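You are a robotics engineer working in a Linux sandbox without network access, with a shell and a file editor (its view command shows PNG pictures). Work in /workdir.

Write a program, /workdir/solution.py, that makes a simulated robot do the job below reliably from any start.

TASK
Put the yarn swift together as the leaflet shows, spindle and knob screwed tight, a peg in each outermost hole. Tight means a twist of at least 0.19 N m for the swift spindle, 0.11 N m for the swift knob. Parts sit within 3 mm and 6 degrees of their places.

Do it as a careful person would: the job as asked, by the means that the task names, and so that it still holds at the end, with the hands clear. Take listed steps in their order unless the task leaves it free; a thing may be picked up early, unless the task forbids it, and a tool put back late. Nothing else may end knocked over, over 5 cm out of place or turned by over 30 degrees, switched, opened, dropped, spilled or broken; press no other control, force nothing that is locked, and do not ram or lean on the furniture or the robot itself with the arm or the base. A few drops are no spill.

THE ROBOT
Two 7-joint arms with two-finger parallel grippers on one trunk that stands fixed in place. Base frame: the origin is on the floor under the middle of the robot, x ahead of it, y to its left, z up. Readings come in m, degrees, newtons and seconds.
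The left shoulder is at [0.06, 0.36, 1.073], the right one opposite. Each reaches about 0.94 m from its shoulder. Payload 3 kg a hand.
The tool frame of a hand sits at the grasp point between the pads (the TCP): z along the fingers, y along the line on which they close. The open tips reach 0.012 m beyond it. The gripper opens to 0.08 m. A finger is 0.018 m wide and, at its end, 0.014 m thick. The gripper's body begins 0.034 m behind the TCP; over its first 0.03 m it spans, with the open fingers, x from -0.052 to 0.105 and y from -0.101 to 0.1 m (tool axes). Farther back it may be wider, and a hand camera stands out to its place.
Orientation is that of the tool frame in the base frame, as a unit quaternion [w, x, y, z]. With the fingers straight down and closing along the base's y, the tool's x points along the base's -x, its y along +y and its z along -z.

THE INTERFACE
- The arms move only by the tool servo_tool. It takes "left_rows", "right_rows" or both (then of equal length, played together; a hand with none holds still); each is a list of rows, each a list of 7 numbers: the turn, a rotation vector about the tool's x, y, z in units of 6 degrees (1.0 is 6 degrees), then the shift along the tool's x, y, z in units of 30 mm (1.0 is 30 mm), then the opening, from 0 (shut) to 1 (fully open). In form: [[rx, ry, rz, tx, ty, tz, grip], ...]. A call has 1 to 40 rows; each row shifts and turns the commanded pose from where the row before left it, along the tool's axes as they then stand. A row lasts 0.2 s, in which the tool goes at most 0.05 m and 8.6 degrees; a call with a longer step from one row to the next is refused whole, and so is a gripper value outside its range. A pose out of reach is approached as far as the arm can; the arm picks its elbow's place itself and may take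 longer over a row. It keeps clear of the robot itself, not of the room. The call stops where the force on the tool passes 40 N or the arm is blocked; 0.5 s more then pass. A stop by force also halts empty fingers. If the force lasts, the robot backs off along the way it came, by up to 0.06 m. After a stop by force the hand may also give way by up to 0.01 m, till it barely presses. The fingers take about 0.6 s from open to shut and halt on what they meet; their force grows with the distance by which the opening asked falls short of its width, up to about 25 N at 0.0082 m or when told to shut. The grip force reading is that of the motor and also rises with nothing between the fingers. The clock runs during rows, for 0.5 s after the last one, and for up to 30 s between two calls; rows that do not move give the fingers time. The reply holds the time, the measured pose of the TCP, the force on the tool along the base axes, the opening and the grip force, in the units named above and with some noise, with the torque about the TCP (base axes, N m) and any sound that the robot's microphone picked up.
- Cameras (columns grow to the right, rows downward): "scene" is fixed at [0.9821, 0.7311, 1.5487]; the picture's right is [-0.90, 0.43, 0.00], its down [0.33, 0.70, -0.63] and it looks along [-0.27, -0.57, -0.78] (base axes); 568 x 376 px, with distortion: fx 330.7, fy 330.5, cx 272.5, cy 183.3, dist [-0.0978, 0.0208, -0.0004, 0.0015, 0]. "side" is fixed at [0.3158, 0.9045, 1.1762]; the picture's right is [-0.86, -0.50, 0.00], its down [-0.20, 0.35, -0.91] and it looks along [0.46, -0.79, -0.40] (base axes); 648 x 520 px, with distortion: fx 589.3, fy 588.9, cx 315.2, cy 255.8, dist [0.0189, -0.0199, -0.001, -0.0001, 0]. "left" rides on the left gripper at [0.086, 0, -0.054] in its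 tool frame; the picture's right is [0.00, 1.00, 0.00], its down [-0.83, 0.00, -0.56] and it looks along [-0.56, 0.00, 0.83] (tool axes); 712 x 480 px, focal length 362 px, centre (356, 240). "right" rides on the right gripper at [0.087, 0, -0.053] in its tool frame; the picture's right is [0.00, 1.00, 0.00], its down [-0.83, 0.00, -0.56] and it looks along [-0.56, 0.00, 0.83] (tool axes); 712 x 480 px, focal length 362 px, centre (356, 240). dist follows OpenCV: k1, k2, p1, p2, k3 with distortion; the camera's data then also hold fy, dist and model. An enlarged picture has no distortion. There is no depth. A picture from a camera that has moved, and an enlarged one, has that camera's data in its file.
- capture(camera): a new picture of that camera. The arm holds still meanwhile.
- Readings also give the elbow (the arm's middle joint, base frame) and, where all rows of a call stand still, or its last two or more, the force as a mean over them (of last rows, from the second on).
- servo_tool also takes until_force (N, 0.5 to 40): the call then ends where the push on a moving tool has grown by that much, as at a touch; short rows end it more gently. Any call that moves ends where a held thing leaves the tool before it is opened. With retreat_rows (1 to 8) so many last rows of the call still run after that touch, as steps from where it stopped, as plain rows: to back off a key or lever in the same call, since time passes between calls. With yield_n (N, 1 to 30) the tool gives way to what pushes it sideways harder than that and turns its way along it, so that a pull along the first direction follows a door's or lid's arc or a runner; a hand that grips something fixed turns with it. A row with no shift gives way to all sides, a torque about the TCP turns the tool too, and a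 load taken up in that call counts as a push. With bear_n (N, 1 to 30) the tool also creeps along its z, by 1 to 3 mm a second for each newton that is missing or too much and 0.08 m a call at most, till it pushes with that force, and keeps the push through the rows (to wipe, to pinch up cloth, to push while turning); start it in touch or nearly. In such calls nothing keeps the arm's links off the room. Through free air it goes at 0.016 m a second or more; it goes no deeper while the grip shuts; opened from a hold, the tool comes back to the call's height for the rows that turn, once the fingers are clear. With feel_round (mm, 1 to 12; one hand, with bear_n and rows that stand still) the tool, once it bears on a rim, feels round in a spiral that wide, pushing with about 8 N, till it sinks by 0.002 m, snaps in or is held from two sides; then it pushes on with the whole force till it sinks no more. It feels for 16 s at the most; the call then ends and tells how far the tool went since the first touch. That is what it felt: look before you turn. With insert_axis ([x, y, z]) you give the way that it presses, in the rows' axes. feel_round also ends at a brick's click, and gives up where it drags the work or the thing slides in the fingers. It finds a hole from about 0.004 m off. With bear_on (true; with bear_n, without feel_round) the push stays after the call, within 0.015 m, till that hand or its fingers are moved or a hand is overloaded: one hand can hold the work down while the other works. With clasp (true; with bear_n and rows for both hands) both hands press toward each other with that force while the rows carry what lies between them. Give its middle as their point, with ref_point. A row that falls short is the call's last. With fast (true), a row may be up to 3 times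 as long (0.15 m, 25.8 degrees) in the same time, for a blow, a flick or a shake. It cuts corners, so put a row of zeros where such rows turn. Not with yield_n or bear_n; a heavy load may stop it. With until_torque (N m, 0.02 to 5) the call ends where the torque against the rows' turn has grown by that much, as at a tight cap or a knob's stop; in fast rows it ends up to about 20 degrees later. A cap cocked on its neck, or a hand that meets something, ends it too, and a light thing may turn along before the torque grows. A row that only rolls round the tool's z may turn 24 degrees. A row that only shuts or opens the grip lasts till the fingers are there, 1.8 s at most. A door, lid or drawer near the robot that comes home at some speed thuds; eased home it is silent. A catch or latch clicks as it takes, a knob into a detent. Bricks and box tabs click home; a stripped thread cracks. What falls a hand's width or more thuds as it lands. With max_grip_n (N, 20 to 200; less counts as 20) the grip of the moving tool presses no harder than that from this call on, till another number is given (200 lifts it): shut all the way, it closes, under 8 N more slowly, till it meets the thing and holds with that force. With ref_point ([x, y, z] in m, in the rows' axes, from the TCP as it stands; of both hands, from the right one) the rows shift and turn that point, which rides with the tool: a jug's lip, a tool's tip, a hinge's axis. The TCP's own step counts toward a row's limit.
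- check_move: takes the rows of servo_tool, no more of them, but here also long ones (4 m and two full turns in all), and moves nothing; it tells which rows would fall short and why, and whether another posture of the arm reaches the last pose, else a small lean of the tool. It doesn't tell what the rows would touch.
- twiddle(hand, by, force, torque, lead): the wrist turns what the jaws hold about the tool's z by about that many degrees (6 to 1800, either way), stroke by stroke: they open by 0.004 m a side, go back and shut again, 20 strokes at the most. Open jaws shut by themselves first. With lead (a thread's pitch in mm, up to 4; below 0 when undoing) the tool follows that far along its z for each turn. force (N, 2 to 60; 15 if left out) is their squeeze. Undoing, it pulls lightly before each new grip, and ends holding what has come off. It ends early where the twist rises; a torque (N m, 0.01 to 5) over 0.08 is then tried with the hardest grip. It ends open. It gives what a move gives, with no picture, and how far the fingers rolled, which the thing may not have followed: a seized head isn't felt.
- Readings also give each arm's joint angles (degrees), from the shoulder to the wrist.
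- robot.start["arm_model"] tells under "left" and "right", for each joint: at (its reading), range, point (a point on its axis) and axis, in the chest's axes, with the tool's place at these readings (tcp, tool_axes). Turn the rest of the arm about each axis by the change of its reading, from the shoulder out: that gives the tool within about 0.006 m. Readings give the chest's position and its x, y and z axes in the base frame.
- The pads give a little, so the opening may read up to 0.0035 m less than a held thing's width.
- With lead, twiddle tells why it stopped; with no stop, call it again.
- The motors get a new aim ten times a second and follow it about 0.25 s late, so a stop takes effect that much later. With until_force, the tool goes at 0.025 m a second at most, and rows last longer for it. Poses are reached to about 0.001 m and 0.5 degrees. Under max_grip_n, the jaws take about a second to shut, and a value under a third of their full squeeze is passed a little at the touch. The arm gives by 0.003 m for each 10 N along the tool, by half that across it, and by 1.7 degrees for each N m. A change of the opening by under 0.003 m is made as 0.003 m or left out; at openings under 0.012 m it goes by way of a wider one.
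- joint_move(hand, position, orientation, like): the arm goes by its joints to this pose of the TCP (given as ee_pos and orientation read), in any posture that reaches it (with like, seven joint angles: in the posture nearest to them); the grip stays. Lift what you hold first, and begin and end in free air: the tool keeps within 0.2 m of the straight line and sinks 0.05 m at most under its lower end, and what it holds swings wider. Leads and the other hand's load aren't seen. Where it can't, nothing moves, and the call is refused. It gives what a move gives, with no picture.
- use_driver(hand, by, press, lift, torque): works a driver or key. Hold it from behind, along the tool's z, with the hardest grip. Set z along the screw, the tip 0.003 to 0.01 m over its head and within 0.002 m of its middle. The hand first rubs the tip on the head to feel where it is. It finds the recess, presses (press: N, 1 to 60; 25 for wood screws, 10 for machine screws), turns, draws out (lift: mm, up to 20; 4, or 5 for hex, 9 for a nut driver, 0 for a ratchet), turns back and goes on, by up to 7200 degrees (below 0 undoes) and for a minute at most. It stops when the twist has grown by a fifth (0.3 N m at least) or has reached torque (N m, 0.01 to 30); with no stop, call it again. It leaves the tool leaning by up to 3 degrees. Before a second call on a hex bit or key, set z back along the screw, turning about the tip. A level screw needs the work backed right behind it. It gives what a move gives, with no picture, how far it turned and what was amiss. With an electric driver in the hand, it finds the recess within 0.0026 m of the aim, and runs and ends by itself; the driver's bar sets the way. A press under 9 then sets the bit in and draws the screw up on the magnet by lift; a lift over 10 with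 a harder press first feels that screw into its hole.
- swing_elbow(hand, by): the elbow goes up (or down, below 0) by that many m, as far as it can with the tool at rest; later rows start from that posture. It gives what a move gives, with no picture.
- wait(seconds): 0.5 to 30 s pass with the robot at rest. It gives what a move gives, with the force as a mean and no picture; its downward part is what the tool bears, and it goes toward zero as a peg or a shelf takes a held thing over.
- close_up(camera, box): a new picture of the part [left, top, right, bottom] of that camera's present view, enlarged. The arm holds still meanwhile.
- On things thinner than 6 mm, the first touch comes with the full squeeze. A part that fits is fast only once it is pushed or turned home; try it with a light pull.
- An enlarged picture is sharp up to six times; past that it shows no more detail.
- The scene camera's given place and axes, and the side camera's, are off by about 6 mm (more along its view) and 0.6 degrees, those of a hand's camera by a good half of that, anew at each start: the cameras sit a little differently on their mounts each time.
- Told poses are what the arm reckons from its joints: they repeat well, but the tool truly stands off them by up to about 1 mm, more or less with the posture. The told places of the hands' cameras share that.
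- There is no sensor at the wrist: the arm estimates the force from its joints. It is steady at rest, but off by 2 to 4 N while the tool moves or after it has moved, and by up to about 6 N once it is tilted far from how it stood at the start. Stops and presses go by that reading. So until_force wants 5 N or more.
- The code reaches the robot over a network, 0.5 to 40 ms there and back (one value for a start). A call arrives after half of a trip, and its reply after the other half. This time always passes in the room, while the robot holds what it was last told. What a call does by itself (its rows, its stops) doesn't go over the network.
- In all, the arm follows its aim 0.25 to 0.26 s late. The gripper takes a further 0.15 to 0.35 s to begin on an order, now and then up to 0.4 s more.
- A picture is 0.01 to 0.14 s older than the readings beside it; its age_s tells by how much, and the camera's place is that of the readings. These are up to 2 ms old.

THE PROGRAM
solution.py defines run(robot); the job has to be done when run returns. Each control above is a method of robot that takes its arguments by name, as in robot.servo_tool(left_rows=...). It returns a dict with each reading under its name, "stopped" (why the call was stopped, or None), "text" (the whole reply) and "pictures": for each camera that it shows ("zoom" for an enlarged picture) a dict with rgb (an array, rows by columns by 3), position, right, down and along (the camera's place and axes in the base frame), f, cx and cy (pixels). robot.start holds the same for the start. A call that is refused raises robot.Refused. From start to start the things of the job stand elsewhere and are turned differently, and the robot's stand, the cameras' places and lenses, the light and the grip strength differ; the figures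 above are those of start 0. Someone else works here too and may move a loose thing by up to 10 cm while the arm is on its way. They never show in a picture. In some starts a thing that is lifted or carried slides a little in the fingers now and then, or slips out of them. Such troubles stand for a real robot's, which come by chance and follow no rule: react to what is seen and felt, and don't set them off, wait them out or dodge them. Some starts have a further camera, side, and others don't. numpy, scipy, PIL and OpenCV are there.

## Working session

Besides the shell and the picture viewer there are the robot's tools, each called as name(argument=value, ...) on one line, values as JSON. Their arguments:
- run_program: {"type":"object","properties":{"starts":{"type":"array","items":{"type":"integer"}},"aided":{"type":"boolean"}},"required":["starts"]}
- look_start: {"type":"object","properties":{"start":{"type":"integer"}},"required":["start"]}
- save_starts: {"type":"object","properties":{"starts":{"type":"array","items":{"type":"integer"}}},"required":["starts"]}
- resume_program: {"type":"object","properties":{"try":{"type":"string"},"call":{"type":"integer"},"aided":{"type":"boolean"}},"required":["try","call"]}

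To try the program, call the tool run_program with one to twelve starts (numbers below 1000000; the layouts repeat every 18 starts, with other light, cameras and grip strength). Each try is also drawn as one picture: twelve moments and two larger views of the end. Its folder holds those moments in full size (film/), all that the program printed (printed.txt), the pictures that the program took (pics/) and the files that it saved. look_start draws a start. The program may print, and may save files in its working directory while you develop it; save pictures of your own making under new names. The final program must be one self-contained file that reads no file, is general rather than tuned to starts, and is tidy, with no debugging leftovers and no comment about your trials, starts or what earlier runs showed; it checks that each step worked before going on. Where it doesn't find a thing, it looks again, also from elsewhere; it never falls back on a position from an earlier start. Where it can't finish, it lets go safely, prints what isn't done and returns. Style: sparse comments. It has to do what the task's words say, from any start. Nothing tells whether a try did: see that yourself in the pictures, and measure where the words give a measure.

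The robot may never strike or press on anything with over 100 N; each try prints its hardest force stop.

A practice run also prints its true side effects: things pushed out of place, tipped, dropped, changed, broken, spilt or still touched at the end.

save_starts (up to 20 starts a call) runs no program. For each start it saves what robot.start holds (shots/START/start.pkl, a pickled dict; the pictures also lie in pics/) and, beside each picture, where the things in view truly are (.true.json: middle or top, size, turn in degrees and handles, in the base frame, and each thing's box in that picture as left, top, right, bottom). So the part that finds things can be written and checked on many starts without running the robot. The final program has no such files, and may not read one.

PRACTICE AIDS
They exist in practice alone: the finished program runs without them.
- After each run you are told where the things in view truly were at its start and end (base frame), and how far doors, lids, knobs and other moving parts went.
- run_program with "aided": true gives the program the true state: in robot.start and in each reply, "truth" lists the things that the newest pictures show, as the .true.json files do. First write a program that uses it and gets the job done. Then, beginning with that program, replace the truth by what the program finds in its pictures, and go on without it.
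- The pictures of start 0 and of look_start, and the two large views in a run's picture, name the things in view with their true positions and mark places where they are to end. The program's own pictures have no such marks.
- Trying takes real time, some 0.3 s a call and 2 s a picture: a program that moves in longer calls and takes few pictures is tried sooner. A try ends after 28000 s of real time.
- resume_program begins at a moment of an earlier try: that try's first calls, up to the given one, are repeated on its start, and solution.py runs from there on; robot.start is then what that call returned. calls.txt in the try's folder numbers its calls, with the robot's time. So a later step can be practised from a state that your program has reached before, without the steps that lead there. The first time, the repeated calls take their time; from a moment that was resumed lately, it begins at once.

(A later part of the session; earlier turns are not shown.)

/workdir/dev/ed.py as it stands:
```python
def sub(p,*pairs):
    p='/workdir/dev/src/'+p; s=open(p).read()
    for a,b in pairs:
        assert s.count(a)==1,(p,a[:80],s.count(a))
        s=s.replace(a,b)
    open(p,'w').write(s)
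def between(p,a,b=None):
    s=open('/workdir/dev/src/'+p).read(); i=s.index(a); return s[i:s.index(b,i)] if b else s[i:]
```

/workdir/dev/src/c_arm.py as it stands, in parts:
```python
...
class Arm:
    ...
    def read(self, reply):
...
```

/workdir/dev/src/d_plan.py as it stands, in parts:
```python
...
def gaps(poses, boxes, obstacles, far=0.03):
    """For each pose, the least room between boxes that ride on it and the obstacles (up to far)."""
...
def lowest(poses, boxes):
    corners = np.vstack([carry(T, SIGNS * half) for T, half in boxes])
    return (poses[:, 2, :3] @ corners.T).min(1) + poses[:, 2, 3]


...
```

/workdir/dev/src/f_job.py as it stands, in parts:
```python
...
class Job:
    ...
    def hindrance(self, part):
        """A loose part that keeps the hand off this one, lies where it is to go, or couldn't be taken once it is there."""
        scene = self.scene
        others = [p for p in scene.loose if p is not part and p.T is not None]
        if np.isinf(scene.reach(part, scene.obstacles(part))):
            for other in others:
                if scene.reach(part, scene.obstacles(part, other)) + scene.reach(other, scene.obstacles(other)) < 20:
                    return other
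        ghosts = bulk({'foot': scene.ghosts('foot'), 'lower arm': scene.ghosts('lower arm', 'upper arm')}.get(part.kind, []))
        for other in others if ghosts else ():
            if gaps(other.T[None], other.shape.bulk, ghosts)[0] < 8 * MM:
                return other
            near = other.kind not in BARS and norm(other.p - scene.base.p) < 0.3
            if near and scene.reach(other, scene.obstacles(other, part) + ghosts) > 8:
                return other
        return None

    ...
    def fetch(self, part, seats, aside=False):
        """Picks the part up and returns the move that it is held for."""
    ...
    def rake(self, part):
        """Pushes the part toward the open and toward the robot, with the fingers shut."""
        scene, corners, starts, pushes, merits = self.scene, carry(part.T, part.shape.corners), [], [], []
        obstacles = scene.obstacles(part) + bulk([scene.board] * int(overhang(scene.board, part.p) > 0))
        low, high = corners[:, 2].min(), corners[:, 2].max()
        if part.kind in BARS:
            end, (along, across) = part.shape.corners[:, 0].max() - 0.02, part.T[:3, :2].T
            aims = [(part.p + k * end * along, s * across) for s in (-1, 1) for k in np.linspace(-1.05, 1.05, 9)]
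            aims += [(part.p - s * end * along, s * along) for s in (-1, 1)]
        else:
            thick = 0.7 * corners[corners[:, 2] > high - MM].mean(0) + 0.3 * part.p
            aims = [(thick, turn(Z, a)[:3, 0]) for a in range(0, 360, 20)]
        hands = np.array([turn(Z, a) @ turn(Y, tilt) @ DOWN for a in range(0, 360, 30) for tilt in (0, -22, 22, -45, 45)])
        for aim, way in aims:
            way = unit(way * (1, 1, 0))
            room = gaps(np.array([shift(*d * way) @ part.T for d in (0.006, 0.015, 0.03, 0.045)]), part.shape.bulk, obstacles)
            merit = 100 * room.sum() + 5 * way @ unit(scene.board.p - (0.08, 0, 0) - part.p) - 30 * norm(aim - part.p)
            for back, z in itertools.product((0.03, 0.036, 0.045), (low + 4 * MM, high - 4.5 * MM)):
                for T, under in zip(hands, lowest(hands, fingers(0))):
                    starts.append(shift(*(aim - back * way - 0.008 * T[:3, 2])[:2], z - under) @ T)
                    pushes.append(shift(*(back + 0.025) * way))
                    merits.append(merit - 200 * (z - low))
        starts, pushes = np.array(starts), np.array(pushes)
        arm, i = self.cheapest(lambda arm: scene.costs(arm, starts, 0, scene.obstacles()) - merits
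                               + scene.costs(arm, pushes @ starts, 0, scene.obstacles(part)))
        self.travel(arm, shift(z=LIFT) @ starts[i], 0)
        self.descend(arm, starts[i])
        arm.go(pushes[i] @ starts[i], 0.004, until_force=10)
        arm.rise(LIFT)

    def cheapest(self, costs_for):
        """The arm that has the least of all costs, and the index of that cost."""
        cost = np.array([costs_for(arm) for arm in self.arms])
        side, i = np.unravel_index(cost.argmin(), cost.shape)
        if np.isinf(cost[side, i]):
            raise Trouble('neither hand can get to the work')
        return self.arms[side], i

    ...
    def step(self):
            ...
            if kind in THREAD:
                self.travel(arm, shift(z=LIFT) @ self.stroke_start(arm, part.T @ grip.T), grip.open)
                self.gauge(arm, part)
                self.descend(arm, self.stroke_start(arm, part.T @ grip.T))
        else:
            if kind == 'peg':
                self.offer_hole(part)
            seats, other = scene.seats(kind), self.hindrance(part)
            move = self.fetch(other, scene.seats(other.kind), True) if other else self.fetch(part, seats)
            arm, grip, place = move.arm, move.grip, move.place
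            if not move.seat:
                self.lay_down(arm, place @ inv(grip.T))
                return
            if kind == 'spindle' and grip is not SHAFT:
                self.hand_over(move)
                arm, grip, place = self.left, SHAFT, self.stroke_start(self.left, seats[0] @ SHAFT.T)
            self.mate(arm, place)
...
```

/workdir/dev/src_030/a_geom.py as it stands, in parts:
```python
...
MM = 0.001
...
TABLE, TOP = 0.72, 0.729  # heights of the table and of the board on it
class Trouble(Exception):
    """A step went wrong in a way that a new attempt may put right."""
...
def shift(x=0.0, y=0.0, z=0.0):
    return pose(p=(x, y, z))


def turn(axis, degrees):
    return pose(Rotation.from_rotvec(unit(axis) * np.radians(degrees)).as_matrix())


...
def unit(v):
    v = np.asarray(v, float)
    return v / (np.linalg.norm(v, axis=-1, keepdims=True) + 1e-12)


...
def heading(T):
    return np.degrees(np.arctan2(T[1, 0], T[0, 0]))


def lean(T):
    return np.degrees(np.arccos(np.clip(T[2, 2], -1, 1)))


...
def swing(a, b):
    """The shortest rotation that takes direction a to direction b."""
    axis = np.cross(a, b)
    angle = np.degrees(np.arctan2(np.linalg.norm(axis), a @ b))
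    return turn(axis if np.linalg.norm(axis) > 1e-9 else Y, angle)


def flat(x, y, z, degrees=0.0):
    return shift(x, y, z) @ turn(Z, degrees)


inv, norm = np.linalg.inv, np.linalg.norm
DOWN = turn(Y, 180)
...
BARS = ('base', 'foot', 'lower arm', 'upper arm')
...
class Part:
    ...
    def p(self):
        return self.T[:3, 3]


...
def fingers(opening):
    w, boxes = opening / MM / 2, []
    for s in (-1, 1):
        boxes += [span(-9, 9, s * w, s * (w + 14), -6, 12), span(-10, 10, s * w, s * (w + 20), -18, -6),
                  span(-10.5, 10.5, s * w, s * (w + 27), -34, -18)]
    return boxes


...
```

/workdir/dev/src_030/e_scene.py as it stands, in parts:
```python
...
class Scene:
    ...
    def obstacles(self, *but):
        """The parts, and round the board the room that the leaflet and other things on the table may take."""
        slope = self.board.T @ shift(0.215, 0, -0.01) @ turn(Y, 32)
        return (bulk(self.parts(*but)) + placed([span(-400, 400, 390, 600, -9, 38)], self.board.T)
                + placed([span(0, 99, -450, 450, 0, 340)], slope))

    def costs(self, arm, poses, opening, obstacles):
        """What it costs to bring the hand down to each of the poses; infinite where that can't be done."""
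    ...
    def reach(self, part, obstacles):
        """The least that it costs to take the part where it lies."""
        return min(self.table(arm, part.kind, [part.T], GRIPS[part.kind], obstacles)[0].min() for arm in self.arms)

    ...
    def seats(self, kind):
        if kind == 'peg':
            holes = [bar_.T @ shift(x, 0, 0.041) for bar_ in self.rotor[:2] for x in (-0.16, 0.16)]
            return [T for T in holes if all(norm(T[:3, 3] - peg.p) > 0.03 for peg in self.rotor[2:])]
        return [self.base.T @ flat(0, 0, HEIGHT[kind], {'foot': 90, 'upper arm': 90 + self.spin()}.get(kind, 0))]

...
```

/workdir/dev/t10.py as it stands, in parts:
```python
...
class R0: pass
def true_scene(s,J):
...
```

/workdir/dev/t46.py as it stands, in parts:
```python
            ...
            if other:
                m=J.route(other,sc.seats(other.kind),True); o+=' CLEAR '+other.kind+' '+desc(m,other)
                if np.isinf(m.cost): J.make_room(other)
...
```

```bash
cd /workdir; python3 - <<'EOF'
exec(open('/workdir/dev/ed.py').read())
sub('f_job.py',("self.fetch(other, scene.seats(other.kind), True)","self.fetch(other, scene.seats(other.kind) or [other.T], True)"))
EOF
sed -i 's/m=J.route(other,sc.seats(other.kind),True)/m=J.route(other,sc.seats(other.kind) or [other.T],True)/' dev/t46.py
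export OMP_NUM_THREADS=1; (timeout 500 python3 dev/t46.py foot 2 100 > /tmp/d.txt 2>&1 &) ; timeout 500 python3 dev/t46.py foot 1 100 > /tmp/c.txt 2>&1; cat /tmp/c.txt /tmp/d.txt | grep -c .;  cat /tmp/c.txt /tmp/d.txt | grep -aE 'BAD|RAKE|CLEAR peg|CLEAR upp|SHOVE|Err' | sed -E 's/CLEAR (ring|knob|spindle) [LR] c[0-9.]+ x\S+ t\S+ r\S+ ASIDE\[[^]]*\]/(\1)/g' | cut -c1-300
```

```text
193
ok  9 [ 0.804 -0.086  0.74 ] gap35: CLEAR peg R c24.0 x-8 t-54 r75 ASIDE[0.62 0.05] | R c7.1 x70 t25 r180>180 2s
ok  5 [ 0.817 -0.051  0.74 ] gap24: CLEAR peg L c24.0 x8 t54 r-165 ASIDE[0.62 0.03] (ring) | L c15.4 x-110 t-12 r0 ASIDE[ 0.64 -0.03] | L c3.0 x50 t0 r-180>0 3s
ok  2 [ 0.841 -0.097  0.74 ] gap4: CLEAR peg L c24.0 x8 t54 r-165 ASIDE[0.62 0.28] (ring) | L c19.8 x-110 t-25 r1 ASIDE[ 0.64 -0.08] | L c4.0 x70 t0 r-180>-180 4s
BAD 0 [ 0.821 -0.114  0.74 ] gap3: reach inf RAKE l dir-3 tilt22 z4 ->[ 0.845 -0.116]h-3 reach inf RAKE r dir87 tilt22 z18 ->[ 0.845 -0.115]h-5 reach inf RAKE r dir85 tilt22 z18 ->[ 0.845 -0.115]h-5 reach inf RAKE r dir85 tilt22 z18 ->[ 0.845 -0.115]h-5 reach inf RAKE r dir85 tilt22 z18 ->[ 0.845 -0
ok  3 [ 0.803 -0.088  0.74 ] gap29: CLEAR peg L c24.0 x8 t54 r-165 ASIDE[0.62 0.28] (ring) | R c8.3 x70 t25 r183>180 3s
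ok  13 [ 0.807 -0.081  0.74 ] gap33: CLEAR peg R c24.4 x-8 t-54 r75 ASIDE[0.62 0.1 ] | R c8.6 x70 t25 r181>180 2s
ok  5 [ 0.824 -0.089  0.74 ] gap19: CLEAR peg R c23.9 x-8 t-54 r75 ASIDE[ 0.66 -0.01] (ring) | R c19.4 x-110 t0 r-2 ASIDE[ 0.73 -0.06] | L c5.4 x70 t12 r-135>-180 4s
ok  3 [ 0.813 -0.069  0.74 ] gap23: CLEAR peg L c24.0 x8 t54 r-165 ASIDE[0.62 0.28] (ring) | L c16.3 x-110 t-12 r-3 ASIDE[ 0.6  -0.08] | L c3.0 x50 t0 r-180>0 4s
ok  14 [ 0.799 -0.087  0.74 ] gap34: CLEAR peg L c24.2 x8 t54 r-165 ASIDE[0.84 0.28] | R c7.2 x70 t25 r180>180 3s
BAD 2 [ 0.829 -0.103  0.74 ] gap12: (ring) reach inf RAKE l dir3 tilt22 z4 ->[ 0.844 -0.102]h3 reach inf RAKE r dir-87 tilt22 z18 ->[ 0.845 -0.106]h7 reach inf RAKE r dir7 tilt22 z4 ->[ 0.845 -0.106]h7 reach inf RAKE r dir7 tilt22 z4 ->[ 0.845 -0.106]h7 reach inf RAKE r dir7 tilt22 z4 ->[ 0.845 -0.1
ok  6 [ 0.828 -0.093  0.74 ] gap15: CLEAR peg R c24.0 x-8 t-54 r75 ASIDE[0.62 0.05] | R c17.5 x-110 t-12 r3 ASIDE[0.65 0.11] | L c3.0 x50 t0 r-90>0 4s
BAD 6 [ 0.72  -0.113  0.74 ] gap6: reach inf RAKE l dir91 tilt22 z18 ->[ 0.72 -0.11]h-1 reach inf RAKE r dir89 tilt22 z18 ->[ 0.72 -0.11]h-1 reach inf RAKE r dir89 tilt22 z18 ->[ 0.72 -0.11]h-1 reach inf RAKE r dir89 tilt22 z18 ->[ 0.72 -0.11]h-1 reach inf RAKE r dir89 tilt22 z18 ->[ 0.72 -0.11]h-1 
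BAD 4 [ 0.803 -0.107  0.74 ] gap15: reach inf RAKE r dir0 tilt22 z4 ->[ 0.845 -0.106]h-1 reach inf RAKE r dir-91 tilt22 z4 ->[ 0.845 -0.11 ]h3 reach inf RAKE r dir-87 tilt45 z18 ->[ 0.845 -0.11 ]h3 reach inf RAKE r dir-87 tilt45 z18 ->[ 0.845 -0.11 ]h3 reach inf RAKE r dir-87 tilt45 z18 ->[ 0.845 -0
BAD 12 [0.913 0.026 0.74 ] gap36: reach inf RAKE l dir-90 tilt45 z4 ->[ 0.914 -0.01 ]h93 reach inf !neither hand can get to the work 4s
ok  2 [ 0.775 -0.115  0.74 ] gap3: (ring) reach inf RAKE l dir92 tilt22 z18 ->[ 0.774 -0.089]h-15 | L c22.6 x-110 t0 r-15 ASIDE[0.86 0.33] | L c7.7 x70 t12 r90>-180 10s
ok  15 [0.799 0.003 0.74 ] gap40: CLEAR peg L c24.1 x8 t54 r-150 ASIDE[0.84 0.33] | R c9.9 x70 t34 r182>180 2s
ok  16 [ 0.744 -0.067  0.74 ] gap22: CLEAR spindle L cinf x0 t0 r-210>-210 RAKE r dir80 tilt0 z72 ->[ 0.746 -0.06 ]h-11 (ring) | L c4.5 x70 t12 r-191>-180 7s
BAD 2 [ 0.819 -0.107  0.74 ] gap3: (ring) reach inf RAKE r dir5 tilt22 z4 ->[ 0.842 -0.105]h5 reach inf RAKE r dir-85 tilt22 z18 ->[ 0.843 -0.106]h7 reach inf RAKE r dir7 tilt22 z4 ->[ 0.843 -0.106]h7 reach inf RAKE r dir7 tilt22 z4 ->[ 0.843 -0.106]h7 reach inf RAKE r dir7 tilt22 z4 ->[ 0.843 -0.10
ok  15 [ 0.832 -0.036  0.74 ] gap11: CLEAR peg L c24.1 x8 t54 r-150 ASIDE[0.84 0.33] | R c15.3 x-110 t-12 r-5 ASIDE[0.63 0.15] | L c2.9 x50 t0 r-45>0 4s
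BAD 14 [ 0.808 -0.065  0.74 ] gap10: CLEAR peg L cinf x0 t0 r0>0 RAKE r dir100 tilt0 z86 ->[ 0.807 -0.062]h-3 CLEAR peg L cinf x0 t0 r0>0 RAKE r dir100 tilt0 z86 ->[ 0.807 -0.062]h-3 CLEAR peg L cinf x0 t0 r0>0 RAKE r dir100 tilt0 z86 ->[ 0.807 -0.062]h-3 CLEAR peg L cinf x0 t0 r0>0 RAKE r dir100 ti
ok  7 [ 0.774 -0.109  0.74 ] gap8: reach inf RAKE l dir88 tilt22 z18 ->[ 0.775 -0.08 ]h161 | R c7.2 x70 t25 r161>180 7s
ok  16 [ 0.765 -0.088  0.74 ] gap9: CLEAR spindle L cinf x0 t0 r-210>-210 RAKE r dir80 tilt0 z72 ->[ 0.769 -0.063]h-28 (ring) | L c3.5 x50 t12 r-208>-180 7s
BAD 12 [0.879 0.039 0.74 ] gap51: reach inf RAKE l dir-89 tilt22 z4 ->[ 0.88  -0.008]h92 reach inf RAKE l dir-88 tilt45 z18 ->[ 0.88  -0.008]h92 reach inf RAKE l dir-88 tilt45 z18 ->[ 0.88  -0.008]h92 reach inf RAKE l dir-88 tilt45 z18 ->[ 0.88  -0.008]h92 reach inf RAKE l dir-88 tilt45 z18 ->[ 0.88
ok  9 [ 0.804 -0.085  0.74 ] gap35: CLEAR peg R c24.0 x-8 t-54 r75 ASIDE[0.62 0.05] | R c6.8 x70 t25 r179>180 3s
ok  1 [ 0.803 -0.085  0.74 ] gap36: CLEAR peg R c24.0 x-8 t-54 r75 ASIDE[0.62 0.05] (ring) | R c7.3 x70 t25 r180>180 4s
ok  2 [ 0.809 -0.102  0.74 ] gap15: CLEAR peg L cinf x0 t0 r0>0 RAKE r dir100 tilt0 z86 ->[ 0.802 -0.064]h0 CLEAR peg L c24.0 x8 t54 r-165 ASIDE[0.62 0.28] (ring) | R c17.5 x-110 t0 r0 ASIDE[ 0.64 -0.08] | L c4.0 x70 t0 r-180>-180 10s
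ok  1 [ 0.814 -0.062  0.74 ] gap19: CLEAR peg R c23.9 x-8 t-54 r75 ASIDE[ 0.66 -0.01] (ring) | R c12.5 x71 t34 r180>180 4s
BAD 2 [ 0.817 -0.071  0.74 ] gap11: CLEAR peg L cinf x0 t0 r0>0 RAKE r dir100 tilt0 z86 ->[ 0.816 -0.066]h-1 CLEAR peg L cinf x0 t0 r0>0 RAKE r dir100 tilt0 z86 ->[ 0.816 -0.066]h-1 CLEAR peg L cinf x0 t0 r0>0 RAKE r dir100 tilt0 z86 ->[ 0.816 -0.066]h-1 CLEAR peg L cinf x0 t0 r0>0 RAKE r dir100 til
ok  14 [ 0.83  -0.078  0.74 ] gap14: CLEAR peg L c24.2 x8 t54 r-165 ASIDE[0.84 0.28] | L c17.4 x-110 t-12 r1 ASIDE[ 0.59 -0.08] | L c3.0 x50 t0 r-180>0 4s
ok  4 [ 0.822 -0.082  0.74 ] gap19: CLEAR peg L c24.2 x8 t54 r-165 ASIDE[0.84 0.28] | L c16.3 x-110 t-12 r5 ASIDE[ 0.6  -0.08] | L c3.0 x50 t0 r-180>0 4s
BAD 2 [ 0.829 -0.082  0.74 ] gap14: CLEAR peg L cinf x0 t0 r0>0 RAKE r dir100 tilt0 z86 ->[ 0.828 -0.075]h-6 CLEAR peg L cinf x0 t0 r0>0 RAKE r dir100 tilt0 z86 ->[ 0.828 -0.075]h-6 CLEAR peg L cinf x0 t0 r0>0 RAKE r dir100 tilt0 z86 ->[ 0.828 -0.075]h-6 CLEAR peg L cinf x0 t0 r0>0 RAKE r dir100 til
ok  6 [ 0.803 -0.099  0.74 ] gap17: CLEAR peg L cinf x0 t0 r0>0 RAKE r dir100 tilt0 z86 ->[ 0.798 -0.071]h-14 | R c16.6 x-110 t-25 r-14 ASIDE[0.65 0.01] | L c3.0 x50 t0 r-90>0 8s
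ok  12 [0.842 0.041 0.74 ] gap47: reach inf SHOVE(0,[-0.03  0.04]) (ring) reach inf RAKE l dir178 tilt22 z4 ->[0.828 0.042]h105 | L c10.7 x50 t25 r105>-180 7s
ok  1 [ 0.798 -0.046  0.74 ] gap4: (ring) reach 4.3 RAKE l dir-87 tilt0 z4 ->[ 0.799 -0.066]h22 CLEAR peg L c24.0 x8 t54 r-165 ASIDE[0.62 0.28] | L c21.0 x90 t34 r-158 ASIDE[ 0.66 -0.08] | L c3.5 x50 t0 r-180>0 8s
ok  9 [ 0.817 -0.087  0.74 ] gap19: CLEAR peg R c23.9 x-8 t-54 r75 ASIDE[ 0.66 -0.01] | L c17.6 x-90 t-25 r7 ASIDE[0.66 0.26] | L c3.0 x50 t0 r-90>-0 3s
ok  12 [0.849 0.043 0.74 ] gap54: reach inf SHOVE(0,[-0.03  0.04]) (ring) reach inf RAKE l dir177 tilt22 z18 ->[0.835 0.043]h104 | L c10.2 x50 t25 r104>-180 6s
ok  1 [ 0.842 -0.07   0.74 ] gap3: CLEAR peg R c23.9 x-8 t-54 r75 ASIDE[ 0.66 -0.01] (ring) | L c25.4 x-110 t-12 r-2 ASIDE[0.86 0.33] | L c7.7 x70 t12 r90>-180 4s
ok  0 [ 0.774 -0.113  0.74 ] gap8: reach inf RAKE l dir91 tilt22 z18 ->[ 0.774 -0.086]h-16 | R c9.2 x70 t34 r164>180 7s
ok  13 [ 0.711 -0.115  0.74 ] gap5: reach inf RAKE l dir89 tilt22 z18 ->[ 0.711 -0.102]h-9 | L c4.6 x70 t0 r-189>-180 8s
ok  7 [ 0.805 -0.09   0.74 ] gap21: CLEAR peg L c24.2 x8 t54 r-165 ASIDE[0.84 0.28] | R c5.9 x70 t25 r174>180 3s
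ok  2 [ 0.827 -0.095  0.74 ] gap16: CLEAR peg L c24.0 x8 t54 r-165 ASIDE[0.62 0.28] (ring) | L c17.3 x-110 t-12 r-1 ASIDE[ 0.64 -0.08] | L c4.0 x70 t0 r-180>-180 4s
ok  1 [ 0.802 -0.056  0.74 ] gap11: CLEAR peg L c24.0 x8 t54 r-165 ASIDE[0.62 0.03] (ring) | L c6.4 x70 t12 r-183>-180 3s
ok  13 [ 0.837 -0.055  0.74 ] gap8: CLEAR peg R c24.4 x-8 t-54 r75 ASIDE[0.62 0.1 ] | L c16.6 x-110 t-12 r-2 ASIDE[ 0.64 -0.08] | L c3.5 x50 t0 r-180>0 3s
ok  5 [ 0.811 -0.073  0.74 ] gap30: CLEAR peg R c23.9 x-8 t-54 r75 ASIDE[ 0.66 -0.01] (ring) | R c10.6 x70 t34 r179>180 3s
ok  4 [ 0.831 -0.082  0.74 ] gap12: CLEAR peg L c24.2 x8 t54 r-165 ASIDE[0.84 0.28] | L c15.5 x-110 t-12 r-4 ASIDE[ 0.6  -0.08] | L c3.0 x50 t0 r-180>0 3s
ok  14 [ 0.807 -0.073  0.74 ] gap22: CLEAR peg L c24.2 x8 t54 r-165 ASIDE[0.84 0.28] | R c17.3 x-110 t0 r2 ASIDE[0.65 0.11] | L c3.0 x50 t0 r90>0 4s
ok  6 [ 0.827 -0.078  0.74 ] gap10: CLEAR peg L c24.0 x8 t54 r-165 ASIDE[0.62 0.03] | R c15.4 x-110 t-12 r-4 ASIDE[0.65 0.11] | L c3.0 x50 t0 r-90>0 4s
ok  3 [ 0.795 -0.065  0.74 ] gap23: CLEAR peg L c24.0 x8 t54 r-165 ASIDE[0.62 0.28] (ring) | R c9.4 x71 t25 r181>180 4s
ok  4 [ 0.736 -0.114  0.74 ] gap5: reach inf RAKE l dir89 tilt22 z18 ->[ 0.737 -0.079]h-19 | L c5.5 x50 t12 r-199>-180 9s
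ok  14 [ 0.729 -0.111  0.74 ] gap9: reach inf RAKE r dir89 tilt22 z18 ->[ 0.73  -0.063]h-1 | L c6.3 x70 t12 r-181>-180 9s
ok  15 [ 0.797 -0.023  0.74 ] gap27: CLEAR peg L c24.1 x8 t54 r-150 ASIDE[0.84 0.33] | L c6.4 x70 t12 r-181>-180 3s
ok  1 [ 0.8   -0.101  0.74 ] gap18: CLEAR peg L cinf x0 t0 r0>0 RAKE r dir100 tilt0 z86 ->[ 0.794 -0.07 ]h-16 (ring) | R c11.1 x70 t25 r164>180 7s
BAD 4 [ 0.825 -0.109  0.74 ] gap8: reach inf RAKE r dir3 tilt45 z4 ->[ 0.846 -0.108]h1 reach inf RAKE r dir-89 tilt22 z18 ->[ 0.846 -0.108]h1 reach inf RAKE r dir-89 tilt22 z18 ->[ 0.846 -0.108]h1 reach inf RAKE r dir-89 tilt22 z18 ->[ 0.846 -0.108]h1 reach inf RAKE r dir-89 tilt22 z18 ->[ 0.846 -0.
ok  15 [ 0.829 -0.024  0.74 ] gap14: CLEAR peg L c24.1 x8 t54 r-150 ASIDE[0.84 0.33] | R c15.5 x-110 t-12 r0 ASIDE[0.63 0.15] | L c2.9 x50 t0 r-45>0 4s
ok  2 [ 0.835 -0.091  0.74 ] gap9: CLEAR peg L c24.0 x8 t54 r-165 ASIDE[0.62 0.28] (ring) | L c18.8 x-110 t-12 r2 ASIDE[ 0.64 -0.08] | L c4.0 x70 t0 r-180>-180 4s
ok  16 [ 0.748 -0.073  0.74 ] gap17: CLEAR spindle L cinf x0 t0 r-210>-210 RAKE r dir80 tilt0 z72 ->[ 0.749 -0.069]h-13 (ring) | L c5.0 x70 t12 r-193>-180 7s
BAD 12 [ 0.879 -0.007  0.74 ] gap4: reach inf RAKE l dir-93 tilt45 z18 ->[ 0.879 -0.01 ]h87 reach inf RAKE l dir-93 tilt45 z18 ->[ 0.879 -0.01 ]h87 reach inf RAKE l dir-93 tilt45 z18 ->[ 0.879 -0.01 ]h87 reach inf RAKE l dir-93 tilt45 z18 ->[ 0.879 -0.01 ]h87 reach inf RAKE l dir-93 tilt45 z18 ->[ 0
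ok  6 [ 0.8   -0.098  0.74 ] gap16: CLEAR peg L cinf x0 t0 r0>0 RAKE r dir100 tilt0 z86 ->[ 0.796 -0.071]h-12 | R c16.9 x-110 t-25 r-12 ASIDE[0.65 0.01] | L c3.0 x50 t0 r-90>0 8s
BAD 2 [ 0.827 -0.08   0.74 ] gap16: CLEAR peg L cinf x0 t0 r0>0 RAKE r dir100 tilt0 z86 ->[ 0.826 -0.075]h-6 CLEAR peg L cinf x0 t0 r0>0 RAKE r dir100 tilt0 z86 ->[ 0.826 -0.075]h-6 CLEAR peg L cinf x0 t0 r0>0 RAKE r dir100 tilt0 z86 ->[ 0.826 -0.075]h-6 CLEAR peg L cinf x0 t0 r0>0 RAKE r dir100 til
ok  3 [ 0.716 -0.112  0.74 ] gap6: (ring) reach inf RAKE l dir92 tilt22 z18 ->[ 0.715 -0.083]h-16 | L c3.2 x50 t0 r-196>0 11s
ok  14 [ 0.797 -0.092  0.74 ] gap22: CLEAR peg L c24.2 x8 t54 r-165 ASIDE[0.84 0.28] | R c8.5 x70 t25 r183>180 3s
ok  6 [ 0.839 -0.079  0.74 ] gap5: CLEAR peg R c23.9 x-8 t-54 r75 ASIDE[ 0.66 -0.06] | L c17.2 x-110 t-25 r3 ASIDE[0.66 0.23] | L c3.0 x50 t0 r-90>0 4s
ok  17 [ 0.812 -0.091  0.74 ] gap18: CLEAR peg L c24.0 x8 t54 r-165 ASIDE[0.62 0.28] | R c7.0 x70 t25 r172>180 2s
ok  11 [ 0.781 -0.111  0.74 ] gap9: reach inf RAKE l dir91 tilt45 z18 ->[ 0.781 -0.081]h-17 | R c10.6 x71 t34 r163>180 7s
ok  3 [ 0.824 -0.083  0.74 ] gap19: CLEAR peg L c24.0 x8 t54 r-165 ASIDE[0.62 0.28] (ring) | L c15.7 x-110 t-12 r1 ASIDE[ 0.6  -0.08] | L c3.0 x50 t0 r-180>0 5s
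ok  14 [ 0.83  -0.094  0.74 ] gap14: CLEAR peg L c24.2 x8 t54 r-165 ASIDE[0.84 0.28] | R c17.4 x-110 t-12 r2 ASIDE[0.65 0.11] | L c3.0 x50 t0 r90>0 4s
ok  6 [ 0.828 -0.107  0.74 ] gap11: CLEAR peg R c23.9 x-8 t-54 r75 ASIDE[ 0.66 -0.06] | R c20.8 x-110 t-12 r-3 ASIDE[0.65 0.06] | L c3.0 x50 t0 r-90>0 4s
ok  0 [ 0.8  -0.06  0.74] gap36: CLEAR peg L c24.0 x8 t54 r-165 ASIDE[0.62 0.03] | R c6.2 x70 t25 r180>180 2s
ok  13 [ 0.833 -0.085  0.74 ] gap10: CLEAR peg R c24.4 x-8 t-54 r75 ASIDE[0.62 0.1 ] | L c18.4 x-111 t-25 r4 ASIDE[ 0.64 -0.08] | L c3.5 x50 t0 r-180>0 3s
ok  16 [ 0.751 -0.071  0.74 ] gap21: CLEAR spindle L cinf x0 t0 r-210>-210 RAKE r dir80 tilt0 z72 ->[ 0.752 -0.065]h-11 (ring) | L c5.4 x70 t12 r-191>-180 7s
ok  5 [ 0.809 -0.099  0.74 ] gap19: CLEAR peg R c23.9 x-8 t-54 r75 ASIDE[ 0.66 -0.01] (ring) | R c16.7 x71 t34 r182>180 4s
ok  0 [ 0.833 -0.089  0.74 ] gap11: CLEAR peg R c23.9 x-8 t-54 r75 ASIDE[ 0.66 -0.01] | L c15.7 x-110 t-12 r-2 ASIDE[0.66 0.33] | L c3.0 x50 t0 r-90>0 3s
ok  14 [ 0.834 -0.11   0.74 ] gap8: reach inf RAKE l dir87 tilt45 z18 ->[ 0.835 -0.096]h-19 CLEAR peg L c24.2 x8 t54 r-165 ASIDE[0.84 0.28] | R c7.7 x70 t34 r161>180 8s
ok  1 [ 0.809 -0.098  0.74 ] gap14: CLEAR peg R c23.9 x-8 t-54 r75 ASIDE[ 0.66 -0.01] (ring) | R c6.8 x70 t25 r174>180 4s
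```

```bash
cd /workdir; python3 - <<'EOF'
exec(open('/workdir/dev/ed.py').read())
sub('f_job.py',
("""            for other in others:
                if scene.reach(part, scene.obstacles(part, other)) + scene.reach(other, scene.obstacles(other)) < 20:
""","""            for other in (p for p in others if p.p[2] < TOP + 0.03):
                if scene.reach(part, scene.obstacles(part, other)) + scene.reach(other, scene.obstacles(other)) < 20:
"""),
(between('f_job.py',"        hands = np.array([turn(Z, a) @ turn(Y, tilt) @ DOWN","        arm, i = self.cheapest(lambda arm: scene.costs(arm, starts, 0"),
'''        for aim, way in aims:
            way, toward = unit(way * (1, 1, 0)), unit(scene.board.p - (0.08, 0, 0) - part.p)
            room = gaps(np.array([shift(*d * way) @ part.T for d in (0, 0.015, 0.03, 0.045)]), part.shape.bulk, obstacles)
            if room[1] < room[0] - 3 * MM and room[3] < 0.02 or part.p[0] + 0.05 * way[0] > max(0.8, part.p[0] + 0.015):
                continue
            merit = 100 * room.sum() + 5 * way @ toward - 30 * norm(aim - part.p)
            hands = np.array([swing(X, way) @ turn(Z, a) @ turn(Y, tilt) @ DOWN
                              for a in range(0, 360, 30) for tilt in range(-45, 46, 15)])
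            for back, z in itertools.product((0.03, 0.034, 0.038, 0.045), (low + 4 * MM, high - 4.5 * MM)):
                for T, under in zip(hands, lowest(hands, fingers(0))):
                    starts.append(shift(*(aim - back * way - 0.008 * T[:3, 2])[:2], z - under) @ T)
                    pushes.append(shift(*(back + 0.025) * way))
                    merits.append(merit - 200 * (z - low))
        if not starts:
            raise Trouble(f'the {part.kind} is hemmed in')
        starts, pushes = np.array(starts), np.array(pushes)
'''))
sub('f_job.py',("swing(X, way) @ turn(Z, a) @ turn(Y, tilt) @ DOWN","turn(Z, a + np.degrees(np.arctan2(way[1], way[0]))) @ turn(Y, tilt) @ DOWN"))
EOF
export OMP_NUM_THREADS=1; (timeout 560 python3 dev/t46.py foot 2 100 > /tmp/d.txt 2>&1 &) ; timeout 560 python3 dev/t46.py foot 1 100 > /tmp/c.txt 2>&1; cat /tmp/c.txt /tmp/d.txt | grep -c .;  cat /tmp/c.txt /tmp/d.txt | grep -aE 'BAD|RAKE.*RAKE|Err' | sed -E 's/CLEAR (ring|knob|spindle) [LR] c[0-9.]+ x\S+ t\S+ r\S+ ASIDE\[[^]]*\]/(\1)/g; s/reach inf//g' | cut -c1-300; cat /tmp/c.txt /tmp/d.txt | grep -c RAKE
```

```text
183
BAD 2 [ 0.841 -0.097  0.74 ] gap4: (ring)  RAKE r dir91 tilt15 z18 ->[ 0.841 -0.087]h-11  RAKE l dir-101 tilt15 z4 ->[ 0.837 -0.106]h6  RAKE r dir-84 tilt30 z18 ->[ 0.837 -0.106]h6  RAKE r dir-84 tilt30 z18 ->[ 0.837 -0.106]h6  RAKE r dir-84 tilt30 z18 ->[ 0.837 -0.106]h6  RAKE r dir-84 tilt30 z18 -
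BAD 0 [ 0.821 -0.114  0.74 ] gap3:  !neither hand can get to the work 5s
BAD 3 [ 0.813 -0.069  0.74 ] gap23: (ring)  RAKE r dir-93 tilt15 z4 ->[ 0.812 -0.103]h7  RAKE r dir-83 tilt30 z18 ->[ 0.812 -0.103]h7  RAKE r dir-83 tilt30 z18 ->[ 0.812 -0.103]h7  RAKE r dir-83 tilt30 z18 ->[ 0.812 -0.103]h7  RAKE r dir-83 tilt30 z18 ->[ 0.812 -0.103]h7  RAKE r dir-83 tilt30 z18 ->
BAD 14 [ 0.799 -0.087  0.74 ] gap34:  !neither hand can get to the work 3s
BAD 2 [ 0.829 -0.103  0.74 ] gap12: (ring)  !neither hand can get to the work 6s
BAD 6 [ 0.828 -0.093  0.74 ] gap15:  RAKE r dir93 tilt30 z18 ->[ 0.827 -0.077]h-11  SHOVE(0,[-0.03  0.04])  RAKE l dir-101 tilt15 z4 ->[ 0.824 -0.091]h6  RAKE r dir96 tilt30 z18 ->[ 0.823 -0.074]h-9  RAKE l dir-99 tilt15 z4 ->[ 0.821 -0.089]h8  RAKE r dir98 tilt30 z18 ->[ 0.818 -0.072]h-7  RAKE l di
ok  6 [ 0.72  -0.113  0.74 ] gap6:  RAKE r dir1 tilt0 z4 ->[ 0.768 -0.112]h1  RAKE l dir91 tilt15 z18 ->[ 0.767 -0.088]h-15 | R c7.8 x70 t25 r165>180 12s
BAD 4 [ 0.803 -0.107  0.74 ] gap15:  !neither hand can get to the work 6s
BAD 12 [0.913 0.026 0.74 ] gap36:  !neither hand can get to the work 2s
BAD 2 [ 0.819 -0.107  0.74 ] gap3: (ring)  !neither hand can get to the work 6s
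ok  14 [ 0.808 -0.065  0.74 ] gap10:  RAKE r dir-91 tilt15 z4 ->[ 0.807 -0.099]h9  RAKE r dir99 tilt30 z18 ->[ 0.804 -0.079]h-9 (spindle) | R c21.9 x-111 t-34 r-9 ASIDE[0.65 0.11] | L c3.0 x50 t0 r90>0 16s
BAD 2 [ 0.809 -0.102  0.74 ] gap15: (ring)  RAKE r dir92 tilt15 z18 ->[ 0.808 -0.073]h-6  RAKE l dir-96 tilt30 z4 ->[ 0.805 -0.099]h9  RAKE r dir99 tilt30 z18 ->[ 0.8   -0.066]h-1  RAKE r dir-91 tilt15 z4 ->[ 0.799 -0.1  ]h10  RAKE r dir-80 tilt30 z18 ->[ 0.799 -0.1  ]h10  RAKE r dir-80 tilt30 z18 -
ok  1 [ 0.814 -0.062  0.74 ] gap19: (ring)  RAKE l dir-90 tilt15 z4 ->[ 0.814 -0.077]h17  RAKE r dir107 tilt30 z18 ->[ 0.805 -0.048]h-1 | L c31.7 x-110 t-25 r-1 ASIDE[ 0.64 -0.08] | R c15.4 x71 t34 r180>180 12s
BAD 2 [ 0.817 -0.071  0.74 ] gap11: (ring)  RAKE l dir-88 tilt30 z18 ->[ 0.817 -0.089]h13  RAKE l dir103 tilt45 z18 ->[ 0.812 -0.065]h-1  RAKE r dir-91 tilt15 z4 ->[ 0.811 -0.099]h9  RAKE r dir-81 tilt30 z18 ->[ 0.811 -0.099]h9  RAKE r dir-81 tilt30 z18 ->[ 0.811 -0.099]h9  RAKE r dir-81 tilt30 z18 
BAD 14 [ 0.83  -0.078  0.74 ] gap14:  RAKE r dir91 tilt15 z18 ->[ 0.83  -0.069]h-7  SHOVE(0,[-0.03  0.04])  RAKE r dir-97 tilt15 z4 ->[ 0.826 -0.096]h10  !neither hand can get to the work 19s
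BAD 2 [ 0.829 -0.082  0.74 ] gap14: (ring)  RAKE r dir-90 tilt30 z18 ->[ 0.829 -0.098]h10  RAKE r dir-80 tilt30 z18 ->[ 0.829 -0.098]h10  RAKE r dir-80 tilt30 z18 ->[ 0.829 -0.098]h10  RAKE r dir-80 tilt30 z18 ->[ 0.829 -0.098]h10  RAKE r dir-80 tilt30 z18 ->[ 0.829 -0.098]h10  RAKE r dir-80 tilt30 
BAD 4 [ 0.841 -0.103  0.74 ] gap4:  RAKE r dir93 tilt30 z18 ->[ 0.84  -0.089]h-14  SHOVE(0,[-0.03  0.04]) (ring)  !neither hand can get to the work 11s
BAD 9 [ 0.82  -0.105  0.74 ] gap11:  !neither hand can get to the work 5s
BAD 1 [ 0.798 -0.046  0.74 ] gap4: (ring) reach 4.3 RAKE l dir-87 tilt15 z4 ->[ 0.799 -0.066]h22  RAKE r dir112 tilt30 z18 ->[ 0.788 -0.039]h13 reach 2.3 RAKE l dir103 tilt15 z4 ->[ 0.788 -0.039]h13 reach 2.3 RAKE l dir103 tilt15 z4 ->[ 0.788 -0.039]h13 reach 2.3 RAKE l dir103 tilt15 z4 ->[ 0.788 -0
BAD 2 [ 0.827 -0.095  0.74 ] gap16: (ring)  RAKE r dir89 tilt30 z18 ->[ 0.827 -0.085]h-12  RAKE l dir-102 tilt45 z18 ->[ 0.819 -0.12 ]h-1  !neither hand can get to the work 18s
ok  1 [ 0.802 -0.056  0.74 ] gap11: (ring)  SHOVE(0,[-0.03  0.04])  RAKE l dir-93 tilt15 z4 ->[ 0.801 -0.077]h15  RAKE r dir105 tilt30 z18 ->[ 0.793 -0.048]h-3 | L c6.2 x70 t0 r-183>0 14s
ok  14 [ 0.807 -0.073  0.74 ] gap22:  RAKE r dir-88 tilt0 z4 ->[ 0.807 -0.099]h9  RAKE l dir99 tilt45 z18 ->[ 0.804 -0.078]h-9 (spindle) | R c22.0 x-111 t-34 r-9 ASIDE[0.65 0.11] | L c3.0 x50 t0 r90>0 16s
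BAD 6 [ 0.827 -0.078  0.74 ] gap10:  RAKE l dir-94 tilt15 z4 ->[ 0.826 -0.093]h13  RAKE r dir-77 tilt30 z18 ->[ 0.826 -0.093]h13  RAKE r dir-77 tilt30 z18 ->[ 0.826 -0.093]h13  RAKE r dir-77 tilt30 z18 ->[ 0.826 -0.093]h13  RAKE r dir-77 tilt30 z18 ->[ 0.826 -0.093]h13  RAKE r dir-77 tilt30 z18 ->[ 
ok  3 [ 0.795 -0.065  0.74 ] gap23: (ring)  RAKE l dir-89 tilt15 z4 ->[ 0.795 -0.079]h18  RAKE r dir108 tilt30 z18 ->[ 0.782 -0.039]h6 | L c23.1 x-111 t-34 r6 ASIDE[ 0.59 -0.08] | L c3.6 x50 t12 r-180>-180 14s
BAD 4 [ 0.825 -0.109  0.74 ] gap8:  !neither hand can get to the work 5s
BAD 2 [ 0.835 -0.091  0.74 ] gap9: (ring)  RAKE r dir92 tilt15 z18 ->[ 0.835 -0.076]h-7  RAKE l dir-97 tilt30 z4 ->[ 0.832 -0.097]h11  RAKE r dir-79 tilt30 z18 ->[ 0.832 -0.097]h11  RAKE r dir-79 tilt30 z18 ->[ 0.832 -0.097]h11  RAKE r dir-79 tilt30 z18 ->[ 0.832 -0.097]h11  RAKE r dir-79 tilt30 z18
BAD 12 [ 0.879 -0.007  0.74 ] gap4:  !neither hand can get to the work 2s
BAD 2 [ 0.827 -0.08   0.74 ] gap16: (ring)  RAKE r dir-91 tilt30 z4 ->[ 0.827 -0.099]h10  RAKE r dir-80 tilt30 z18 ->[ 0.827 -0.099]h10  RAKE r dir-80 tilt30 z18 ->[ 0.827 -0.099]h10  RAKE r dir-80 tilt30 z18 ->[ 0.827 -0.099]h10  RAKE r dir-80 tilt30 z18 ->[ 0.827 -0.099]h10  RAKE r dir-80 tilt30 z
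BAD 6 [ 0.839 -0.079  0.74 ] gap5:  RAKE r dir93 tilt15 z4 ->[ 0.839 -0.072]h-6  RAKE l dir-96 tilt15 z4 ->[ 0.838 -0.086]h11  RAKE r dir101 tilt30 z18 ->[ 0.834 -0.069]h-4  RAKE l dir-94 tilt15 z4 ->[ 0.833 -0.084]h13  RAKE r dir103 tilt30 z18 ->[ 0.83  -0.067]h-2  RAKE l dir-92 tilt15 z4 ->[ 0.829
BAD 14 [ 0.83  -0.094  0.74 ] gap14:  RAKE r dir92 tilt30 z18 ->[ 0.829 -0.078]h-12  SHOVE(0,[-0.03  0.04])  RAKE l dir-102 tilt45 z18 ->[ 0.821 -0.118]h1  !neither hand can get to the work 19s
ok  0 [ 0.8  -0.06  0.74] gap36:  SHOVE(0,[-0.03  0.04]) (ring)  RAKE r dir-90 tilt15 z4 ->[ 0.8   -0.086]h15  RAKE r dir105 tilt30 z18 ->[ 0.789 -0.046]h3 | R c17.9 x-70 t34 r183 ASIDE[ 0.65 -0.  ] | L c3.0 x50 t0 r-90>-0 18s
60
```

```bash
cd /workdir; cat > dev/t47.py <<'EOF'
import sys; sys.argv=sys.argv[:1]
exec(open('/workdir/dev/t10.py').read())
def scene(s):
    r=R0(); r.start=pickle.load(open(f'shots/{s}/start.pkl','rb')); J=Job(r); return J,true_scene(s,J)
for s in range(18):
    J,sc=scene(s); print(s,' '.join(f'{p.kind[:3]}{(p.p*1000).round().astype(int)}h{heading(p.T):.0f}l{lean(p.T):.0f}' for p in sc.loose[:6]))
J,sc=scene(9); foot=sc.loose[0]; pegs=sorted(sc.loose[-4:],key=lambda p:p.p[0]); T0=pegs[0].T; T1=pegs[1].T
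for p in sc.loose[1:6]:
    if p.kind not in BARS: p.T=None
for name,T,U in (('as is',T0,T1),('socket',shift(-0.06)@T0,T1),('second to socket',T0,shift(-0.12)@T1),('gone',None,T1)):
    pegs[0].T=T; pegs[1].T=U; print(name)
    for y in (-0.04,-0.055,-0.07,-0.085,-0.095,-0.105,-0.115):
        o=f'{y:.3f}'
        for x in (0.70,0.72,0.74,0.76,0.78,0.80,0.82,0.84):
            foot.T=flat(x,y,0.74); o+=f' {sc.reach(foot,sc.obstacles(foot)):5.1f}'
        print(o)
EOF
OMP_NUM_THREADS=1 python3 dev/t47.py
```

```text
0 foo[755 -77 740]h0l0 spi[591 -85 740]h81l104 rin[578 221 739]h174l0 low[755 418 738]h0l0 upp[755 493 738]h0l0 kno[813  12 740]h-22l0
1 foo[755 -77 740]h0l0 spi[ 573 -109  739]h-69l107 rin[604 185 739]h-61l0 low[755 418 738]h0l0 upp[773 485 738]h-180l0 kno[765  -7 740]h109l0
2 foo[755 -77 740]h0l0 spi[711 -19 740]h-42l103 rin[652 151 739]h-95l0 low[755 418 738]h0l0 upp[755 493 738]h0l0 kno[591 -70 740]h-34l0
3 foo[755 -77 740]h0l0 spi[716  -9 740]h-8l102 rin[633 176 739]h-6l0 low[755 418 738]h0l0 upp[755 493 738]h0l0 kno[603  10 740]h-84l0
4 foo[755 -77 740]h0l0 spi[594   5 740]h68l103 rin[635 249 739]h-123l0 low[755 418 738]h0l0 upp[710 506 738]h7l0 kno[680  -2 740]h139l0
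5 foo[755 -77 740]h0l0 spi[586 -84 740]h-163l102 rin[641 153 739]h-96l0 low[755 418 738]h0l0 upp[755 493 738]h0l0 kno[ 579 -176  740]h66l0
6 foo[755 -77 740]h0l0 spi[771  -8 740]h99l105 rin[555 329 738]h180l29 low[755 418 738]h0l0 upp[755 493 738]h0l0 kno[581 -75 740]h-103l0
7 foo[713 -68 740]h172l0 spi[ 595 -137  740]h97l104 rin[555 253 738]h179l27 low[755 418 738]h0l0 upp[755 493 738]h0l0 kno[692  16 740]h59l0
8 foo[669 -66 740]h-5l0 spi[695   8 740]h8l102 rin[652 166 739]h125l0 low[755 418 738]h0l0 upp[809 504 738]h175l0 kno[635  -2 740]h-90l0
9 foo[755 -77 740]h0l0 spi[ 583 -146  740]h69l105 rin[563 318 739]h97l0 low[714 430 738]h-177l0 upp[755 493 738]h0l0 kno[595 -87 740]h-2l0
10 foo[708 -70 740]h-3l0 spi[ 565 -173  737]h31l110 rin[675 141 739]h-137l0 low[786 406 738]h178l0 upp[755 493 738]h0l0 kno[586  21 740]h-73l0
11 foo[755 -77 740]h0l0 spi[ 602 -139  740]h41l103 rin[585 162 739]h104l0 low[755 418 738]h0l0 upp[755 493 738]h0l0 kno[667   2 740]h136l0
12 foo[828  -3 740]h88l0 spi[ 591 -143  740]h-116l102 rin[626 220 739]h-93l0 low[755 418 738]h0l0 upp[755 493 738]h0l0 kno[587 -69 740]h-89l0
13 foo[755 -77 740]h0l0 spi[572 -35 739]h-42l110 rin[625 221 739]h105l0 low[709 399 738]h-179l0 upp[755 493 738]h0l0 kno[683   6 740]h171l0
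14 foo[755 -77 740]h0l0 spi[713 -22 740]h12l102 rin[570 279 739]h-18l0 low[725 414 738]h9l0 upp[755 493 738]h0l0 kno[613  -7 740]h14l0
15 foo[755 -27 740]h0l0 spi[637 -70 740]h-31l103 rin[630 357 739]h149l0 low[755 468 738]h0l0 upp[746 535 738]h0l0 kno[574  69 740]h-164l0
16 foo[704 -86 740]h-8l0 spi[ 635 -162  767]h-90l0 rin[685 124 739]h82l0 low[755 418 738]h0l0 upp[855 481 738]h5l0 kno[635  -2 740]h-90l0
17 foo[742 -83 740]h-10l0 spi[ 578 -106  740]h120l106 rin[642 220 739]h-62l0 low[755 418 738]h0l0 upp[755 493 738]h0l0 kno[591   5 740]h-107l0
as is
-0.040   1.6   1.8   1.8   1.8   1.8   1.9   2.0   2.1
-0.055   1.6   2.0   2.5   3.2   4.1   inf   inf   inf
-0.070   1.6   2.0   2.5   3.2   3.9   inf   inf   inf
-0.085   1.9   2.2   2.7   3.3   3.9   inf   inf   inf
-0.095   2.5   2.9   3.5   4.1   5.0   inf   inf   inf
-0.105   4.4   inf   inf   inf   inf   inf   inf   inf
-0.115   4.4   inf   inf   inf   inf   inf   inf   inf
socket
-0.040   1.8   1.4   1.3   1.6   1.8   1.9   2.0   2.1
-0.055   1.8   1.4   1.3   1.6   2.0   2.5   3.2   3.8
-0.070   1.8   1.4   1.3   1.6   2.0   2.5   3.2   3.8
-0.085   2.1   1.5   1.5   1.9   2.2   2.7   3.2   3.9
-0.095   3.0   2.4   2.4   2.5   2.9   3.5   4.1   5.0
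-0.105   4.4   inf   inf   inf   inf   inf   inf   inf
-0.115   4.4   inf   inf   inf   inf   inf   inf   inf
second to socket
-0.040   1.4   1.2   1.4   1.8   1.5   1.3   1.6   2.0
-0.055   1.4   1.2   1.4   3.0   1.5   1.3   1.6   2.0
-0.070   1.4   1.2   1.4   3.0   1.5   1.3   1.6   2.0
-0.085   1.7   1.5   1.7   3.0   1.5   1.5   1.9   2.2
-0.095   2.5   2.4   2.5   3.0   2.4   2.4   2.5   2.9
-0.105   4.4   inf   inf   inf   inf   inf   inf   inf
-0.115   4.4   inf   inf   inf   inf   inf   inf   inf
gone
-0.040   1.2   1.2   1.3   1.6   1.8   1.9   2.0   2.1
-0.055   1.2   1.2   1.3   1.6   2.0   2.5   3.2   3.8
-0.070   1.2   1.2   1.3   1.6   2.0   2.5   3.2   3.8
-0.085   1.5   1.5   1.5   1.9   2.2   2.7   3.2   3.9
-0.095   2.4   2.4   2.4   2.5   2.9   3.5   4.1   5.0
-0.105   4.4   inf   inf   inf   inf   inf   inf   inf
-0.115   4.4   inf   inf   inf   inf   inf   inf   inf
```

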